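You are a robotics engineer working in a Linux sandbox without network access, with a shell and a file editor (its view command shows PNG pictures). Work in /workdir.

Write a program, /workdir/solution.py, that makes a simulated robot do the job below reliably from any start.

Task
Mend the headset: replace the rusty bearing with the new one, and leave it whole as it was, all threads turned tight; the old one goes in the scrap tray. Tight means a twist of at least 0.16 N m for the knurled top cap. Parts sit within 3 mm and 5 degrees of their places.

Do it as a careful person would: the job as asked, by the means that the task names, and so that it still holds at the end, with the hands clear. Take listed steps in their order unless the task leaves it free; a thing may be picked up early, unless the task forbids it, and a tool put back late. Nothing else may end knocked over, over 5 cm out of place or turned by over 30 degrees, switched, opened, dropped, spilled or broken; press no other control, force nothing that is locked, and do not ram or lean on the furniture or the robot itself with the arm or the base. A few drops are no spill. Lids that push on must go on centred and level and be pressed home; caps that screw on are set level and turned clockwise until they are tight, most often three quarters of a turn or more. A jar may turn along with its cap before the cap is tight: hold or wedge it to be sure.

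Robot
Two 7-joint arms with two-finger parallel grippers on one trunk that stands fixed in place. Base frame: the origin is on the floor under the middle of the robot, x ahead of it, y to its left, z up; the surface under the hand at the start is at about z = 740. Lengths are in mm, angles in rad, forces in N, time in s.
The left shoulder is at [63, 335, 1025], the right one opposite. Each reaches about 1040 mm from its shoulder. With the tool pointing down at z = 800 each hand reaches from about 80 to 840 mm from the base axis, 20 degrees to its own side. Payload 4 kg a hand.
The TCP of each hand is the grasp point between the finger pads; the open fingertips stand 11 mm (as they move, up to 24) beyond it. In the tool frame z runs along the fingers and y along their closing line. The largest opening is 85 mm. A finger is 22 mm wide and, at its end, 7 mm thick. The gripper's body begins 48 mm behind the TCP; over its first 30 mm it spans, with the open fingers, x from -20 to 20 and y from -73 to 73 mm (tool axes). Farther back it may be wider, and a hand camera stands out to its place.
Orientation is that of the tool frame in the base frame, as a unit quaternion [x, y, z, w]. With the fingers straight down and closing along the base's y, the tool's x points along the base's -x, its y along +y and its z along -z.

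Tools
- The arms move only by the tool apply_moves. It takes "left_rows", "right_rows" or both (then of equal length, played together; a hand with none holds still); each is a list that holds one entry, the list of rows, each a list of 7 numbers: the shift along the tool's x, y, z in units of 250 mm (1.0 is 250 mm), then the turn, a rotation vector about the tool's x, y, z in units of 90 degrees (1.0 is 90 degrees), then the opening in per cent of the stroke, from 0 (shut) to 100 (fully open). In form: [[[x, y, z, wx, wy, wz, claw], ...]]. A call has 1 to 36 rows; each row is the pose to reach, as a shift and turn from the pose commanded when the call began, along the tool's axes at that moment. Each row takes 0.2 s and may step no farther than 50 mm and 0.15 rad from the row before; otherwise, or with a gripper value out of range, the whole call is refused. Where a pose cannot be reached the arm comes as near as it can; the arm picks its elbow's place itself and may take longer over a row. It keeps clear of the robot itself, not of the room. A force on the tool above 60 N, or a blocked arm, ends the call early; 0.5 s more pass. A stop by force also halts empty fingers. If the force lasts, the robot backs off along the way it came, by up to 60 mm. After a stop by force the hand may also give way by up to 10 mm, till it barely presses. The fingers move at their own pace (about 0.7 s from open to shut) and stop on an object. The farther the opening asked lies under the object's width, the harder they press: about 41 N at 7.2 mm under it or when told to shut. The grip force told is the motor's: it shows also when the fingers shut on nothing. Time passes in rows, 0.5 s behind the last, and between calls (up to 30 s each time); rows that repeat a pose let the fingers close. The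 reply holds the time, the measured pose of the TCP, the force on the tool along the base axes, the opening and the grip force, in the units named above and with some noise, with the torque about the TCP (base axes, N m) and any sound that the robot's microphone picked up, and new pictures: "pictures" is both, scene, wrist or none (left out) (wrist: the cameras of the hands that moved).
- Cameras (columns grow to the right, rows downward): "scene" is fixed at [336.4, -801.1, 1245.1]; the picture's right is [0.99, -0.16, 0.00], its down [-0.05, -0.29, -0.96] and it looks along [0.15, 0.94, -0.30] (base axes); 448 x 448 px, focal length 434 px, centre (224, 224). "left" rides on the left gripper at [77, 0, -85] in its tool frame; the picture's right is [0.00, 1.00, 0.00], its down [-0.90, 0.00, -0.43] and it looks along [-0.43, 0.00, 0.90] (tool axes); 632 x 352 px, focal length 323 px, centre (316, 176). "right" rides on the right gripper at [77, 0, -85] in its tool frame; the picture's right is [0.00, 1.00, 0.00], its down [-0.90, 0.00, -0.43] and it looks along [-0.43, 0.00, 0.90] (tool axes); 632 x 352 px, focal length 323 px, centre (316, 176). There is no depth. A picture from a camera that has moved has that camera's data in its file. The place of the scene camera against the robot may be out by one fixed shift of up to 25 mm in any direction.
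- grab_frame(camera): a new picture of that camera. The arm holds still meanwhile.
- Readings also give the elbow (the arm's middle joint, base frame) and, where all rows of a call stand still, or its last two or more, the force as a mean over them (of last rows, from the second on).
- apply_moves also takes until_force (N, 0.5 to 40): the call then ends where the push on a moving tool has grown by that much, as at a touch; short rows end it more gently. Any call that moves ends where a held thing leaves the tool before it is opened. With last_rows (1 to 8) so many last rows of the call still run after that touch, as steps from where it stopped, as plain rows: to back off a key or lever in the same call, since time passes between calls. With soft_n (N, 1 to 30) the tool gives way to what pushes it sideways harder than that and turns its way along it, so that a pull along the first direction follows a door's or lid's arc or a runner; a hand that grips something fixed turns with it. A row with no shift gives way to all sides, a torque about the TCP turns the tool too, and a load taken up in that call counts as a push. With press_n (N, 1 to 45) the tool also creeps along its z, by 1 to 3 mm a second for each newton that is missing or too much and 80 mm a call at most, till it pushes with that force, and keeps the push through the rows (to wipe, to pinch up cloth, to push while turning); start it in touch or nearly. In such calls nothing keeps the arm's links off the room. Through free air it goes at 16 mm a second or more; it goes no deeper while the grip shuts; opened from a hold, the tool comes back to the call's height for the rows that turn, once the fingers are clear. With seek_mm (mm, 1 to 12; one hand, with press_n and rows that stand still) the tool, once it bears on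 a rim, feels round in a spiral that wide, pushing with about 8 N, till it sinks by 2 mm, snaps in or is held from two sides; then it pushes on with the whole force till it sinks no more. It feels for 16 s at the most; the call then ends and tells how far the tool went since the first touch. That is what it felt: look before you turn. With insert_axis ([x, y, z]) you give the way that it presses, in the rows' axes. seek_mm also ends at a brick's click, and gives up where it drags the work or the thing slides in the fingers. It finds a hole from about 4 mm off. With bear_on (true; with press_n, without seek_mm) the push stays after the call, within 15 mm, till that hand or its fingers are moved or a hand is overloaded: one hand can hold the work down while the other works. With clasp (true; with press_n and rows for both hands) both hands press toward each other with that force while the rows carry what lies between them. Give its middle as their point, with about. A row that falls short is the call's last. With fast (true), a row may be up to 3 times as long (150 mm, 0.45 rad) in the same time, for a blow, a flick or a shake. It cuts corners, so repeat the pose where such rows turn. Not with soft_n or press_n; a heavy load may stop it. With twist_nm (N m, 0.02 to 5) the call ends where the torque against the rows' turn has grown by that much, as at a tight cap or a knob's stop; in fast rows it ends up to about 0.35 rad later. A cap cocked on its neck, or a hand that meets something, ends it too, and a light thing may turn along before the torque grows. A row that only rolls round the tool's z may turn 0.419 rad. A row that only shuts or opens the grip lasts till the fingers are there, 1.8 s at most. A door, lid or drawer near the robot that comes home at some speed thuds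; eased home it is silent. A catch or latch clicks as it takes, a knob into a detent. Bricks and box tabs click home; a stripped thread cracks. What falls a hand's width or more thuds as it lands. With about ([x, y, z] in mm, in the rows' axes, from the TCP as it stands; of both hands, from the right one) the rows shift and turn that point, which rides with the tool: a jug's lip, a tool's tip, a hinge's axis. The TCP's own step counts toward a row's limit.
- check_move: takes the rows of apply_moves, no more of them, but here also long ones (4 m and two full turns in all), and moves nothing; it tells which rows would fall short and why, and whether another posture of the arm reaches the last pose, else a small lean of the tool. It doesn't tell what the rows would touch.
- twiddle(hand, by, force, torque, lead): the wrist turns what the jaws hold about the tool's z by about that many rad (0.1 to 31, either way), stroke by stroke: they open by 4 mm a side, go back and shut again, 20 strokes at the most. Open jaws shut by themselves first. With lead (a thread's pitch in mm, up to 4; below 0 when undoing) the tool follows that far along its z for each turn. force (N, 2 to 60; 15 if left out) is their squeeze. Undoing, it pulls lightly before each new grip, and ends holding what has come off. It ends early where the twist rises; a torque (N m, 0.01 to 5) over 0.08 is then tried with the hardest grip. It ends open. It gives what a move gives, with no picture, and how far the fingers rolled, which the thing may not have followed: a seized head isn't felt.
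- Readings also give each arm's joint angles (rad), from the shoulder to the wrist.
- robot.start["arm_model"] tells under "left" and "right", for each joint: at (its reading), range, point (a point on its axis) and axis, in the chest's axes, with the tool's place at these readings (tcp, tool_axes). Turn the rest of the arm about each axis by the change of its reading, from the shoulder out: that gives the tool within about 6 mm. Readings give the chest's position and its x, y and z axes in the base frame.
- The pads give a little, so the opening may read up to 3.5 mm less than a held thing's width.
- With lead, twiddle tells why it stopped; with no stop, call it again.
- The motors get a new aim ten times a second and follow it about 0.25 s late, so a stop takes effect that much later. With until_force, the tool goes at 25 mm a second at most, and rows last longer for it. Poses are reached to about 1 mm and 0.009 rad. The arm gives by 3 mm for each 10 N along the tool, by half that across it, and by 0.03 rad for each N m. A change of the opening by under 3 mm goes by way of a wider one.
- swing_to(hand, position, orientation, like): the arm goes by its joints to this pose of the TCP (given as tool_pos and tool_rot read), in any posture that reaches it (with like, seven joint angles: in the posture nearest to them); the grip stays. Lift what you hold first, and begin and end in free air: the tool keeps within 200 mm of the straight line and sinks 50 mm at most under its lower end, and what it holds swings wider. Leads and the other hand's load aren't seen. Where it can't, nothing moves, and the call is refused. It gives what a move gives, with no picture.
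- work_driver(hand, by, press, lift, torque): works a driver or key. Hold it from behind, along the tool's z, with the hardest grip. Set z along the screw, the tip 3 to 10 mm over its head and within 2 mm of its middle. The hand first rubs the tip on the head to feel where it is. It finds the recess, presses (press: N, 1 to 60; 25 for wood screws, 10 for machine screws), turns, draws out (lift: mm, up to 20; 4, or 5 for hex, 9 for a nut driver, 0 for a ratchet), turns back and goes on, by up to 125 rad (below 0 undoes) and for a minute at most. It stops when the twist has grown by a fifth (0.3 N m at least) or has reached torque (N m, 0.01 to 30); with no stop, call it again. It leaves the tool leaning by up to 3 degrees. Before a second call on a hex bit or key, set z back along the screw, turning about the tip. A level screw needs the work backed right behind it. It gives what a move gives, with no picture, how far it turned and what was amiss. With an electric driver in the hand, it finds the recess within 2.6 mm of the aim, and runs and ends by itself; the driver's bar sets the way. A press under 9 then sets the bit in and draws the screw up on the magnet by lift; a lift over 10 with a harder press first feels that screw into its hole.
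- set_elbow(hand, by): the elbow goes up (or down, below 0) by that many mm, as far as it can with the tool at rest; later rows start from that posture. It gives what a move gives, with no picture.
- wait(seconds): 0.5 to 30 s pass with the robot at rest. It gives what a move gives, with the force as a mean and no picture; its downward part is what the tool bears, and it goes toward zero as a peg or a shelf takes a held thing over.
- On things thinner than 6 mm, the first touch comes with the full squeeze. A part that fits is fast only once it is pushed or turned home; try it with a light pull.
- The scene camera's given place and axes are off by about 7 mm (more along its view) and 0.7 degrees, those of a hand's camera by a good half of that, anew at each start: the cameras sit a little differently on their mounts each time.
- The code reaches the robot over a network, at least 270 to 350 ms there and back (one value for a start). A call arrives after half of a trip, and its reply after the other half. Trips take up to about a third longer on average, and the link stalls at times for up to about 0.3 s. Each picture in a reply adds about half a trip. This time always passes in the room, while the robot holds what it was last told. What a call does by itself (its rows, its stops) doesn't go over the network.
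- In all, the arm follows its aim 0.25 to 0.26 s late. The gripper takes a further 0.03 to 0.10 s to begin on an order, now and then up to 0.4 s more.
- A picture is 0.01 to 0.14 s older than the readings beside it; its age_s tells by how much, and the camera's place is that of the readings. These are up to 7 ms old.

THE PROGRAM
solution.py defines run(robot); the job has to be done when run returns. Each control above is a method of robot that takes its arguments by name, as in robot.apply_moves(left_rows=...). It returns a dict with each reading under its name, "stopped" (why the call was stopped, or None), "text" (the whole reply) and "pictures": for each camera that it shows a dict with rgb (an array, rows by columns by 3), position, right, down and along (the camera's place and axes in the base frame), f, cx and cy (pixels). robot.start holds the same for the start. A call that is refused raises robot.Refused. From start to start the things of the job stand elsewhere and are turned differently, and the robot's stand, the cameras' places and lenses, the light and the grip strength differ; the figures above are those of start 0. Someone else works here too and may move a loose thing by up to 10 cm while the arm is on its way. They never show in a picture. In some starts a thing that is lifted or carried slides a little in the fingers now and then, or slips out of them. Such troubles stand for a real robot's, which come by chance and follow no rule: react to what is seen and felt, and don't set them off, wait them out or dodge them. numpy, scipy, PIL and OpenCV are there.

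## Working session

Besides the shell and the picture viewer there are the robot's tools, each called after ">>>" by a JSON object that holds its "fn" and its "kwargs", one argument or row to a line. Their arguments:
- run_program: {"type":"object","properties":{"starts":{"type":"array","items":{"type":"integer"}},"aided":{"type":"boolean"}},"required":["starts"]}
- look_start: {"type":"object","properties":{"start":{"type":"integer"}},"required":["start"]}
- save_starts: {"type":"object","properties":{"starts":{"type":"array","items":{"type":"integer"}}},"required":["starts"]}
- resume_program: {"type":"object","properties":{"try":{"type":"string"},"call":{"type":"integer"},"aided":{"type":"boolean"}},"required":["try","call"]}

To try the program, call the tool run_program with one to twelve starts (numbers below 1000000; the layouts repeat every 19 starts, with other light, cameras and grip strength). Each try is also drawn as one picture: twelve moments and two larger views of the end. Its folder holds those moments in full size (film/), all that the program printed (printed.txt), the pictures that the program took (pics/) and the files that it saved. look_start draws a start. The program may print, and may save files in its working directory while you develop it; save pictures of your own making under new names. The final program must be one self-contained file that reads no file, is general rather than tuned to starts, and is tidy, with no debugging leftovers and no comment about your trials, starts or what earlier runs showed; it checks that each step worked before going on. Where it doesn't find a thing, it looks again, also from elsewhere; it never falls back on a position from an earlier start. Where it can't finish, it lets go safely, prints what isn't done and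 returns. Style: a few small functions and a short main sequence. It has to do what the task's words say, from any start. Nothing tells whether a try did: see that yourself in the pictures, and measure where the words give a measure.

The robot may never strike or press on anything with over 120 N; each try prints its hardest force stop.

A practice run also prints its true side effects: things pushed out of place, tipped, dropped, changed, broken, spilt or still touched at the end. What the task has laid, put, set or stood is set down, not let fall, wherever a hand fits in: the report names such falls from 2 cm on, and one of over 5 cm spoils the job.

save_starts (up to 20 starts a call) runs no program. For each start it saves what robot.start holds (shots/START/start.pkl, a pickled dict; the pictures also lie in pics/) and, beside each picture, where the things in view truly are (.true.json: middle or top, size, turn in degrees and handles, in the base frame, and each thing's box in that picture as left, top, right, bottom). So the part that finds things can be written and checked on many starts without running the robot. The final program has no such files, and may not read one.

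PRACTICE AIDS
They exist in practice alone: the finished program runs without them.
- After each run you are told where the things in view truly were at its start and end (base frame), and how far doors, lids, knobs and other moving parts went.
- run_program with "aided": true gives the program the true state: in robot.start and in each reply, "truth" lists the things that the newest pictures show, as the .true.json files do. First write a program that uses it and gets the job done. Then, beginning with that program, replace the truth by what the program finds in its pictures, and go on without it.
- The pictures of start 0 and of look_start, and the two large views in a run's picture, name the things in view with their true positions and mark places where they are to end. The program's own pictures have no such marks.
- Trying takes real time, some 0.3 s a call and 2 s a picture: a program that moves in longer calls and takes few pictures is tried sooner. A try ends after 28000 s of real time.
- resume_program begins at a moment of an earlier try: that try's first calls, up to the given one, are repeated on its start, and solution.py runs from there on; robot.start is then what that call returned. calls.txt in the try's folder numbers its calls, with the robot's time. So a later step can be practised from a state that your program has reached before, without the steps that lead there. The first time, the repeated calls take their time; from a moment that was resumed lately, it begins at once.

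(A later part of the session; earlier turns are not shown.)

>>> {"fn": "run_program", "kwargs": {
  "starts": [101,102,103,104,105,107,112,113,117,118,119,128]
}}

```text
start 101: the program ran to its end; ended at 1999 s after 754 calls; force stops 5, the hardest at 79 N; side effects: none; picture: runs/038_start101/film.png
truly, at the start (base frame, mm): new bearing middle [316.0, -170.0, 765.0], turned -90.0 degrees; black dust cover middle [501.0, -40.0, 982.0], turned -90.0 degrees; gold steerer spacer middle [501.0, -40.0, 993.0], turned -90.0 degrees; orange steerer spacer middle [501.0, -40.0, 1003.0], turned -90.0 degrees; teal collar clamp middle [501.0, -33.0, 1019.0], turned -90.0 degrees; knurled top cap middle [501.0, -40.0, 1031.0], turned -90.0 degrees; rusty bearing middle [501.0, -40.0, 972.0], turned -90.0 degrees; scrap tray top [331.0, 300.0, 756.0], turned 90.0 degrees; purple scooter frame middle [501.0, 263.0, 890.0], turned -90.0 degrees
truly, at the end (base frame, mm): new bearing middle [501.0, -39.0, 972.0], turned 21.0 degrees; black dust cover middle [501.0, -39.0, 982.0], turned -90.0 degrees; gold steerer spacer middle [501.0, -39.0, 993.0], turned -86.0 degrees; orange steerer spacer middle [501.0, -39.0, 1003.0], turned -86.0 degrees; teal collar clamp middle [501.0, -33.0, 1019.0], turned -89.0 degrees; knurled top cap middle [501.0, -39.0, 1031.0], turned -89.0 degrees; rusty bearing middle [326.0, 285.0, 759.0], turned -85.0 degrees; scrap tray top [331.0, 300.0, 756.0], turned 90.0 degrees; purple scooter frame middle [501.0, 263.0, 890.0], turned -90.0 degrees
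DECK rusty bearing [502.  167.5  77.6] kit 2 208 t 431.1
deck done 551.0
t 1998.8 retries: examine(new bearing)=True examine(rusty bearing)=True pick_up(rusty bearing)@476 examine(rusty bearing)=True park(new bearing)@629 put_on(new bearing)@629 park(new bearing)@659 put_on(new bearing)@659 park(new bearing)@692 put_on(new bearing)@692 park(new bearing)@733 put_on(new bearing)@733 park(new bearing)@766 put_on(new bearing)@766 park(new bearing)@805 put_on(new bearing)@805 park(new bearing)@838 put_on(new bearing)@838 enter(new bearing)@853 put_on(new bearing)@853 take_off(new bearing)@878 take_off(new bearing)@901 examine(new bearing)=True square(1.6)

start 102: the program ran to its end; ended at 1532 s after 518 calls; force stops 0; side effects: none; picture: runs/038_start102/film.png
truly, at the start (base frame, mm): new bearing middle [466.0, -220.0, 765.0], turned -90.0 degrees; black dust cover middle [651.0, -90.0, 982.0], turned -90.0 degrees; gold steerer spacer middle [651.0, -90.0, 993.0], turned -90.0 degrees; orange steerer spacer middle [651.0, -90.0, 1003.0], turned -90.0 degrees; teal collar clamp middle [651.0, -83.0, 1019.0], turned -90.0 degrees; knurled top cap middle [651.0, -90.0, 1031.0], turned -90.0 degrees; rusty bearing middle [651.0, -90.0, 972.0], turned -90.0 degrees; scrap tray top [481.0, 250.0, 756.0], turned 90.0 degrees; purple scooter frame middle [651.0, 213.0, 890.0], turned -90.0 degrees
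truly, at the end (base frame, mm): new bearing middle [652.0, -90.0, 972.0], turned -89.0 degrees; black dust cover middle [652.0, -90.0, 982.0], turned -90.0 degrees; gold steerer spacer middle [652.0, -90.0, 993.0], turned -90.0 degrees; orange steerer spacer middle [651.0, -90.0, 1003.0], turned -87.0 degrees; teal collar clamp middle [652.0, -84.0, 1019.0], turned -91.0 degrees; knurled top cap middle [651.0, -90.0, 1031.0], turned -90.0 degrees; rusty bearing middle [470.0, 236.0, 759.0], turned -89.0 degrees; scrap tray top [481.0, 250.0, 756.0], turned 90.0 degrees; purple scooter frame middle [651.0, 213.0, 890.0], turned -90.0 degrees
DECK rusty bearing [638.8 171.8  87.1] kit -11 262 t 447.6
deck done 619.1
t 1531.5 retries: examine(new bearing)=True examine(rusty bearing)=True pick_up(rusty bearing)@553 examine(rusty bearing)=True

start 103: the program did not end by itself; ended at 475 s after 120 calls; force stops 0; side effects: none; picture: runs/038_start103/film.png
truly, at the start (base frame, mm): new bearing middle [316.0, -170.0, 765.0], turned -90.0 degrees; black dust cover middle [501.0, -40.0, 982.0], turned -90.0 degrees; gold steerer spacer middle [501.0, -40.0, 993.0], turned -90.0 degrees; orange steerer spacer middle [501.0, -40.0, 1003.0], turned -90.0 degrees; teal collar clamp middle [501.0, -33.0, 1019.0], turned -90.0 degrees; knurled top cap middle [501.0, -40.0, 1031.0], turned -90.0 degrees; rusty bearing middle [501.0, -40.0, 972.0], turned -90.0 degrees; scrap tray top [331.0, 300.0, 756.0], turned 90.0 degrees; purple scooter frame middle [501.0, 263.0, 890.0], turned -90.0 degrees
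truly, at the end (base frame, mm): new bearing middle [316.0, -170.0, 765.0], turned -90.0 degrees; blue compression ring middle [422.0, -244.0, 754.0], turned -89.0 degrees; black dust cover middle [321.0, 147.0, 763.0], turned -88.0 degrees; gold steerer spacer middle [322.0, 146.0, 757.0], turned -90.0 degrees; orange steerer spacer middle [321.0, 80.0, 757.0], turned -89.0 degrees; teal collar clamp middle [348.0, -244.0, 763.0], turned -91.0 degrees; knurled top cap middle [397.0, -170.0, 766.0], turned -91.0 degrees; rusty bearing middle [500.0, 212.0, 840.0], turned -159.0 degrees; scrap tray top [331.0, 300.0, 756.0], turned 90.0 degrees; headset kit board middle [416.0, 130.0, 800.0], turned -90.0 degrees; purple scooter frame middle [501.0, 263.0, 890.0], turned -90.0 degrees; scrap tray middle [331.0, 300.0, 764.0], turned -90.0 degrees
DECK rusty bearing [500.2 213.7  86.2] kit 0 253 t 429.8

start 104: the program ran to its end; ended at 1506 s after 551 calls; force stops 0; side effects: none; picture: runs/038_start104/film.png
truly, at the start (base frame, mm): new bearing middle [316.0, -170.0, 765.0], turned -90.0 degrees; black dust cover middle [501.0, -40.0, 982.0], turned -90.0 degrees; gold steerer spacer middle [501.0, -40.0, 993.0], turned -90.0 degrees; orange steerer spacer middle [501.0, -40.0, 1003.0], turned -90.0 degrees; teal collar clamp middle [501.0, -33.0, 1019.0], turned -90.0 degrees; knurled top cap middle [501.0, -40.0, 1031.0], turned -90.0 degrees; rusty bearing middle [501.0, -40.0, 972.0], turned -90.0 degrees; scrap tray top [331.0, 300.0, 756.0], turned 90.0 degrees; purple scooter frame middle [501.0, 263.0, 890.0], turned -90.0 degrees
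truly, at the end (base frame, mm): new bearing middle [501.0, -39.0, 972.0], turned -88.0 degrees; black dust cover middle [501.0, -40.0, 982.0], turned -86.0 degrees; gold steerer spacer middle [501.0, -40.0, 993.0], turned -47.0 degrees; orange steerer spacer middle [501.0, -40.0, 1003.0], turned -88.0 degrees; teal collar clamp middle [501.0, -34.0, 1019.0], turned -91.0 degrees; knurled top cap middle [501.0, -40.0, 1031.0], turned -89.0 degrees; rusty bearing middle [325.0, 281.0, 759.0], turned -89.0 degrees; scrap tray top [331.0, 299.0, 756.0], turned 90.0 degrees; purple scooter frame middle [501.0, 263.0, 890.0], turned -90.0 degrees
DECK rusty bearing [508.3 180.1  80.2] kit 7 221 t 443.8
deck done 517.4
t 1506.3 retries: examine(new bearing)=True examine(rusty bearing)=True pick_up(gold spacer)@829 examine(gold spacer)=False examine(gold spacer)=True

start 105: the program ran to its end; ended at 1705 s after 552 calls; force stops 0; side effects: none; picture: runs/038_start105/film.png
truly, at the start (base frame, mm): new bearing middle [316.0, -120.0, 765.0], turned -90.0 degrees; black dust cover middle [501.0, 10.0, 982.0], turned -90.0 degrees; gold steerer spacer middle [501.0, 10.0, 993.0], turned -90.0 degrees; orange steerer spacer middle [501.0, 10.0, 1003.0], turned -90.0 degrees; teal collar clamp middle [501.0, 17.0, 1019.0], turned -90.0 degrees; knurled top cap middle [501.0, 10.0, 1031.0], turned -90.0 degrees; rusty bearing middle [501.0, 10.0, 972.0], turned -90.0 degrees; scrap tray top [331.0, 350.0, 756.0], turned 90.0 degrees; purple scooter frame middle [501.0, 313.0, 890.0], turned -90.0 degrees
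truly, at the end (base frame, mm): new bearing middle [501.0, 10.0, 972.0], turned -88.0 degrees; black dust cover middle [501.0, 10.0, 982.0], turned -89.0 degrees; gold steerer spacer middle [501.0, 11.0, 993.0], turned -89.0 degrees; orange steerer spacer middle [501.0, 11.0, 1003.0], turned -89.0 degrees; teal collar clamp middle [501.0, 16.0, 1019.0], turned -91.0 degrees; knurled top cap middle [501.0, 10.0, 1031.0], turned -91.0 degrees; rusty bearing middle [488.0, 225.0, 833.0], turned -159.0 degrees; scrap tray top [331.0, 350.0, 756.0], turned 90.0 degrees; purple scooter frame middle [501.0, 313.0, 890.0], turned -90.0 degrees
DECK rusty bearing [487.6 225.6  78.8] kit -16 216 t 431.7
STUCK the rusty bearing is not to be seen
deck done 732.2
t 1705.0 retries: examine(new bearing)=True examine(rusty bearing)=False examine(rusty bearing)=False examine(rusty bearing)=False examine(rusty bearing)=False examine(rusty bearing)=False examine(rusty bearing)=False examine(rusty bearing)=False pick_up(rusty bearing)@534 examine(rusty bearing)=False examine(rusty bearing)=False examine(rusty bearing)=False examine(rusty bearing)=False examine(rusty bearing)=False examine(rusty bearing)=False examine(rusty bearing)=False pick_up(rusty bearing)@633 examine(rusty bearing)=False examine(rusty bearing)=False examine(rusty bearing)=False examine(rusty bearing)=False examine(rusty bearing)=False examine(rusty bearing)=False examine(rusty bearing)=False enter(top cap)@1422

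start 107: the program ran to its end; ended at 1521 s after 541 calls; force stops 0; side effects: none; picture: runs/038_start107/film.png
truly, at the start (base frame, mm): new bearing middle [466.0, -220.0, 765.0], turned -90.0 degrees; black dust cover middle [651.0, -90.0, 982.0], turned -90.0 degrees; gold steerer spacer middle [651.0, -90.0, 993.0], turned -90.0 degrees; orange steerer spacer middle [651.0, -90.0, 1003.0], turned -90.0 degrees; teal collar clamp middle [651.0, -83.0, 1019.0], turned -90.0 degrees; knurled top cap middle [651.0, -90.0, 1031.0], turned -90.0 degrees; rusty bearing middle [651.0, -90.0, 972.0], turned -90.0 degrees; scrap tray top [481.0, 250.0, 756.0], turned 90.0 degrees; purple scooter frame middle [651.0, 213.0, 890.0], turned -90.0 degrees
truly, at the end (base frame, mm): new bearing middle [651.0, -90.0, 972.0], turned -91.0 degrees; black dust cover middle [651.0, -90.0, 982.0], turned -85.0 degrees; gold steerer spacer middle [651.0, -89.0, 993.0], turned -80.0 degrees; orange steerer spacer middle [651.0, -90.0, 1003.0], turned -88.0 degrees; teal collar clamp middle [651.0, -84.0, 1019.0], turned -88.0 degrees; knurled top cap middle [651.0, -90.0, 1031.0], turned -92.0 degrees; rusty bearing middle [471.0, 236.0, 759.0], turned -21.0 degrees; scrap tray top [481.0, 250.0, 756.0], turned 90.0 degrees; purple scooter frame middle [651.0, 213.0, 890.0], turned -90.0 degrees
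DECK rusty bearing [648.4 166.6 105.7] kit 7 270 t 461.0
deck done 527.8
t 1521.0 retries: examine(new bearing)=True examine(rusty bearing)=True

start 112: the program did not end by itself; ended at 467 s after 115 calls; force stops 0; side effects: none; picture: runs/038_start112/film.png
truly, at the start (base frame, mm): new bearing middle [466.0, -220.0, 765.0], turned -90.0 degrees; black dust cover middle [651.0, -90.0, 982.0], turned -90.0 degrees; gold steerer spacer middle [651.0, -90.0, 993.0], turned -90.0 degrees; orange steerer spacer middle [651.0, -90.0, 1003.0], turned -90.0 degrees; teal collar clamp middle [651.0, -83.0, 1019.0], turned -90.0 degrees; knurled top cap middle [651.0, -90.0, 1031.0], turned -90.0 degrees; rusty bearing middle [651.0, -90.0, 972.0], turned -90.0 degrees; scrap tray top [481.0, 250.0, 756.0], turned 90.0 degrees; purple scooter frame middle [651.0, 213.0, 890.0], turned -90.0 degrees
truly, at the end (base frame, mm): new bearing middle [466.0, -220.0, 765.0], turned -90.0 degrees; blue compression ring middle [571.0, -294.0, 754.0], turned -90.0 degrees; black dust cover middle [470.0, 97.0, 763.0], turned -90.0 degrees; gold steerer spacer middle [472.0, 95.0, 757.0], turned -90.0 degrees; orange steerer spacer middle [471.0, 30.0, 757.0], turned -88.0 degrees; teal collar clamp middle [502.0, -294.0, 763.0], turned -91.0 degrees; knurled top cap middle [546.0, -220.0, 766.0], turned -94.0 degrees; rusty bearing middle [642.0, 168.0, 841.0], turned -159.0 degrees; scrap tray top [481.0, 250.0, 756.0], turned 90.0 degrees; purple scooter frame middle [651.0, 213.0, 890.0], turned -90.0 degrees; headset kit board middle [566.0, 80.0, 800.0], turned -90.0 degrees; scrap tray middle [481.0, 250.0, 764.0], turned -90.0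 degrees
DECK rusty bearing [641.8 168.5  86.5] kit -10 259 t 446.1

start 113: the program ran to its end; ended at 1648 s after 586 calls; force stops 0; side effects: none; picture: runs/038_start113/film.png
truly, at the start (base frame, mm): new bearing middle [416.0, -220.0, 765.0], turned -90.0 degrees; black dust cover middle [601.0, -89.0, 982.0], turned -90.0 degrees; gold steerer spacer middle [601.0, -89.0, 993.0], turned -90.0 degrees; orange steerer spacer middle [601.0, -89.0, 1003.0], turned -90.0 degrees; teal collar clamp middle [601.0, -83.0, 1019.0], turned -90.0 degrees; knurled top cap middle [601.0, -89.0, 1031.0], turned -90.0 degrees; rusty bearing middle [601.0, -89.0, 972.0], turned -90.0 degrees; scrap tray top [431.0, 250.0, 756.0], turned 90.0 degrees; purple scooter frame middle [601.0, 213.0, 890.0], turned -90.0 degrees; scrap tray middle [431.0, 250.0, 764.0], turned -90.0 degrees
truly, at the end (base frame, mm): new bearing middle [602.0, -89.0, 972.0], turned -88.0 degrees; black dust cover middle [601.0, -89.0, 982.0], turned -90.0 degrees; gold steerer spacer middle [602.0, -89.0, 993.0], turned -87.0 degrees; orange steerer spacer middle [601.0, -89.0, 1003.0], turned -90.0 degrees; teal collar clamp middle [601.0, -83.0, 1019.0], turned -92.0 degrees; knurled top cap middle [601.0, -89.0, 1031.0], turned -104.0 degrees; rusty bearing middle [422.0, 236.0, 759.0], turned -66.0 degrees; scrap tray top [431.0, 250.0, 756.0], turned 90.0 degrees; purple scooter frame middle [601.0, 213.0, 890.0], turned -90.0 degrees
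DECK rusty bearing [595.8 177.6  88.7] kit -5 268 t 458.4
deck done 633.9
t 1648.0 retries: examine(new bearing)=True take_off(rusty bearing)@432 examine(rusty bearing)=True park(rusty bearing)@562 examine(rusty bearing)=True square(1.8)

start 117: the program ran to its end; ended at 2034 s after 801 calls; force stops 0; side effects: none; picture: runs/038_start117/film.png
truly, at the start (base frame, mm): new bearing middle [466.0, -220.0, 765.0], turned -90.0 degrees; black dust cover middle [651.0, -89.0, 982.0], turned -90.0 degrees; gold steerer spacer middle [651.0, -89.0, 993.0], turned -90.0 degrees; orange steerer spacer middle [651.0, -89.0, 1003.0], turned -90.0 degrees; teal collar clamp middle [651.0, -83.0, 1019.0], turned -90.0 degrees; knurled top cap middle [651.0, -89.0, 1031.0], turned -90.0 degrees; rusty bearing middle [651.0, -89.0, 972.0], turned -90.0 degrees; scrap tray top [481.0, 250.0, 756.0], turned 90.0 degrees; purple scooter frame middle [651.0, 213.0, 890.0], turned -90.0 degrees
truly, at the end (base frame, mm): new bearing middle [651.0, -89.0, 972.0], turned -86.0 degrees; black dust cover middle [651.0, -89.0, 982.0], turned -87.0 degrees; gold steerer spacer middle [651.0, -89.0, 993.0], turned -81.0 degrees; orange steerer spacer middle [651.0, -89.0, 1003.0], turned -86.0 degrees; teal collar clamp middle [651.0, -83.0, 1019.0], turned -89.0 degrees; knurled top cap middle [651.0, -89.0, 1031.0], turned -87.0 degrees; rusty bearing middle [661.0, 115.0, 831.0], turned -162.0 degrees; scrap tray top [481.0, 251.0, 756.0], turned 90.0 degrees; purple scooter frame middle [651.0, 213.0, 890.0], turned -90.0 degrees
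DECK rusty bearing [662.5 131.4  80.5] kit 13 219 t 446.9
STUCK the rusty bearing could not be put in its place
deck done 905.6
t 2034.3 retries: examine(new bearing)=True examine(rusty bearing)=True pick_up(rusty bearing)@499 examine(rusty bearing)=True pick_up(rusty bearing)@524 examine(rusty bearing)=True pick_up(rusty bearing)@549 examine(rusty bearing)=True pick_up(rusty bearing)@573 examine(rusty bearing)=True pick_up(rusty bearing)@596 examine(rusty bearing)=True pick_up(rusty bearing)@626 examine(rusty bearing)=True pick_up(rusty bearing)@656 examine(rusty bearing)=True pick_up(rusty bearing)@684 examine(rusty bearing)=True pick_up(rusty bearing)@715 examine(rusty bearing)=True pick_up(rusty bearing)@748 examine(rusty bearing)=True pick_up(rusty bearing)@773 examine(rusty bearing)=True pick_up(rusty bearing)@800 examine(rusty bearing)=True pick_up(rusty bearing)@826 examine(rusty bearing)=True pick_up(rusty bearing)@853 examine(rusty bearing)=True pick_up(rusty bearing)@880 examine(rusty bearing)=True pick_up(rusty bearing)@906 pick_up(gold spacer)@1224 examine(gold spacer)=False examine(gold spacer)=True

start 118: the program did not end by itself; ended at 477 s after 125 calls; force stops 0; side effects: none; picture: runs/038_start118/film.png
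truly, at the start (base frame, mm): new bearing middle [416.0, -170.0, 765.0], turned -90.0 degrees; black dust cover middle [601.0, -40.0, 982.0], turned -90.0 degrees; gold steerer spacer middle [601.0, -40.0, 993.0], turned -90.0 degrees; orange steerer spacer middle [601.0, -40.0, 1003.0], turned -90.0 degrees; teal collar clamp middle [601.0, -33.0, 1019.0], turned -90.0 degrees; knurled top cap middle [601.0, -40.0, 1031.0], turned -90.0 degrees; rusty bearing middle [601.0, -40.0, 972.0], turned -90.0 degrees; scrap tray top [431.0, 300.0, 756.0], turned 90.0 degrees
truly, at the end (base frame, mm): new bearing middle [416.0, -170.0, 765.0], turned -90.0 degrees; blue compression ring middle [521.0, -246.0, 754.0], turned -89.0 degrees; black dust cover middle [421.0, 145.0, 763.0], turned -91.0 degrees; gold steerer spacer middle [421.0, 145.0, 757.0], turned -90.0 degrees; orange steerer spacer middle [422.0, 79.0, 757.0], turned -90.0 degrees; teal collar clamp middle [450.0, -244.0, 763.0], turned -90.0 degrees; knurled top cap middle [497.0, -169.0, 766.0], turned -92.0 degrees; rusty bearing middle [609.0, 178.0, 834.0], turned -159.0 degrees; scrap tray top [431.0, 300.0, 756.0], turned 90.0 degrees; grease pot middle [676.0, -405.0, 762.0], turned -100.0 degrees; headset kit board middle [516.0, 130.0, 800.0], turned -90.0 degrees; threadlock dropper middle [776.0, -410.0, 779.0], turned 90.0 degrees
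DECK rusty bearing [608.9 179.2  79.2] kit 7 221 t 443.9

start 119: the program ran to its end; ended at 1602 s after 568 calls; force stops 0; side effects: none; picture: runs/038_start119/film.png
truly, at the start (base frame, mm): new bearing middle [466.0, -270.0, 765.0], turned -90.0 degrees; black dust cover middle [651.0, -139.0, 982.0], turned -90.0 degrees; gold steerer spacer middle [651.0, -139.0, 993.0], turned -90.0 degrees; orange steerer spacer middle [651.0, -139.0, 1003.0], turned -90.0 degrees; teal collar clamp middle [651.0, -133.0, 1019.0], turned -90.0 degrees; knurled top cap middle [651.0, -139.0, 1031.0], turned -90.0 degrees; rusty bearing middle [651.0, -139.0, 972.0], turned -90.0 degrees; scrap tray top [481.0, 200.0, 756.0], turned 90.0 degrees; purple scooter frame middle [651.0, 163.0, 890.0], turned -90.0 degrees; scrap tray middle [481.0, 200.0, 764.0], turned -90.0 degrees
truly, at the end (base frame, mm): new bearing middle [651.0, -139.0, 972.0], turned -87.0 degrees; black dust cover middle [651.0, -139.0, 982.0], turned -90.0 degrees; gold steerer spacer middle [651.0, -139.0, 993.0], turned -90.0 degrees; orange steerer spacer middle [651.0, -139.0, 1003.0], turned -82.0 degrees; teal collar clamp middle [651.0, -133.0, 1019.0], turned -91.0 degrees; knurled top cap middle [651.0, -139.0, 1031.0], turned -93.0 degrees; rusty bearing middle [471.0, 187.0, 759.0], turned -88.0 degrees; scrap tray top [481.0, 200.0, 756.0], turned 90.0 degrees; purple scooter frame middle [651.0, 163.0, 890.0], turned -90.0 degrees
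DECK rusty bearing [662.9  85.   81. ] kit 10 225 t 467.4
deck done 558.9
t 1602.0 retries: examine(new bearing)=True park(clamp)@297 examine(rusty bearing)=True put_on(new bearing)@640

start 128: the program ran to its end; ended at 1562 s after 529 calls; force stops 0; side effects: none; picture: runs/038_start128/film.png
truly, at the start (base frame, mm): new bearing middle [416.0, -170.0, 765.0], turned -90.0 degrees; black dust cover middle [601.0, -40.0, 982.0], turned -90.0 degrees; gold steerer spacer middle [601.0, -40.0, 993.0], turned -90.0 degrees; orange steerer spacer middle [601.0, -40.0, 1003.0], turned -90.0 degrees; teal collar clamp middle [601.0, -33.0, 1019.0], turned -90.0 degrees; knurled top cap middle [601.0, -40.0, 1031.0], turned -90.0 degrees; rusty bearing middle [601.0, -40.0, 972.0], turned -90.0 degrees; scrap tray top [431.0, 300.0, 756.0], turned 90.0 degrees; purple scooter frame middle [601.0, 263.0, 890.0], turned -90.0 degrees
truly, at the end (base frame, mm): new bearing middle [601.0, -40.0, 972.0], turned -87.0 degrees; black dust cover middle [601.0, -40.0, 982.0], turned -91.0 degrees; gold steerer spacer middle [601.0, -40.0, 993.0], turned -91.0 degrees; orange steerer spacer middle [601.0, -40.0, 1003.0], turned -81.0 degrees; teal collar clamp middle [601.0, -34.0, 1019.0], turned -91.0 degrees; knurled top cap middle [601.0, -40.0, 1031.0], turned -93.0 degrees; rusty bearing middle [423.0, 286.0, 759.0], turned -88.0 degrees; scrap tray top [431.0, 300.0, 756.0], turned 90.0 degrees; purple scooter frame middle [601.0, 263.0, 890.0], turned -90.0 degrees
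DECK rusty bearing [584.7 165.8  77.6] kit -16 206 t 493.1
deck done 584.8
t 1562.2 retries: examine(new bearing)=True park(clamp)@275 examine(clamp)=True examine(rusty bearing)=True
```

```bash
cd /workdir; for s in 103 112 118; do echo == $s; cat runs/038_start$s/printed.txt | cut -c1-400; tail -8 runs/038_start$s/trace.txt | cut -c1-220; tail -2 runs/038_start$s/calls.txt | cut -c1-200; done
```

```text
== 103
DECK rusty bearing [500.2 213.7  86.2] kit 0 253 t 429.8
    > on_deck(view,where)
    < on_deck = [[456.3, 132.0, 75.0, 8.0, -0.0], [458.5, 131.3, 75.0, 8.0, -0.0], [456.9, 133.7, 75.0, 8.0, -0.0], [459.2, 133.0, 75.0, 8.0, -0.0], [461.4, 132.3, 75.0, 8.0, -0.0], [463.8, 131.7, 75.0, 8.0, -0.0], [457.
   #119 t462.9    [329.5, -210.6, 209.8] [-19.8, 0.1] F 0.9  op 85.4 j1 -0.305   PIC33
    > on_deck(view,where)
    < on_deck = []
   #120 t474.9    [350.4, 52.1, 89.8] [-19.8, -25.2] F 1.0  op 85.4 j1 1.03   PIC34
    > on_deck(view,where)
    < on_deck = [[539.9, 131.1, 75.0, 8.0, -0.0], [528.4, 131.4, 75.0, 8.0, -0.0], [534.3, 131.9, 75.0, 8.0, -0.0], [540.4, 132.5, 75.0, 8.0, -0.0], [512.4, 131.1, 75.0, 8.0, -0.0], [517.7, 131.6, 75.0, 8.0, -0.0], [523.
119 462.9 s apply_moves
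120 474.9 s apply_moves
== 112
DECK rusty bearing [641.8 168.5  86.5] kit -10 259 t 446.1
 < feel_top = 219.28
 #113 t462.3    [652.7, -90.2, 242.4] [-19.9, 0.1] F 0.6  op 54.5 j1 0.278   
 #114 t464.0    [652.1, -90.4, 319.3] [-19.9, 0.1] F 0.6  op 54.5 j1 0.351   
 > pick_up(rusty bearing)
  > locate(rusty bearing)
   #115 t466.9    [502.4, -89.4, 239.2] [-19.9, 0.1] F 0.6  op 85.3 j1 0.237   PIC32
    > on_deck(view,where)
    < on_deck = [[608.0, 81.1, 75.0, 8.0, -0.0], [609.9, 81.0, 75.0, 8.0, -0.0], [611.9, 80.9, 75.0, 8.0, -0.0], [613.8, 80.9, 75.0, 8.0, -0.0], [615.8, 80.8, 75.0, 8.0, -0.0], [617.8, 80.7, 75.0, 8.0, -0.0], [619.8, 80.
114 464.0 s apply_moves
115 466.9 s apply_moves
== 118
DECK rusty bearing [608.9 179.2  79.2] kit 7 221 t 443.9
    < on_deck = [[557.8, 130.5, 75.0, 8.0, -0.0], [556.1, 132.8, 75.0, 8.0, -0.0], [558.4, 132.2, 75.0, 8.0, -0.0], [560.7, 131.5, 75.0, 8.0, -0.0], [563.0, 130.9, 75.0, 8.0, -0.0], [565.3, 130.2, 75.0, 8.0, -0.0], [556.
   < guess = [696.5, 178.2, 11.1, -3.4, -32.8]
   > examine(rusty bearing,[696.5, 178.2, 11.1, -3.4, -32.8])
   < examine = False
     pose None flipped False TRUE None
   #125 t476.3    [430.7, -209.5, 209.2] [-20.0, 0.0] F 0.5  op 85.0 j1 -0.157   PIC34
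    > on_deck(view,where)
    < on_deck = []
124 468.2 s apply_moves
125 476.3 s apply_moves
```

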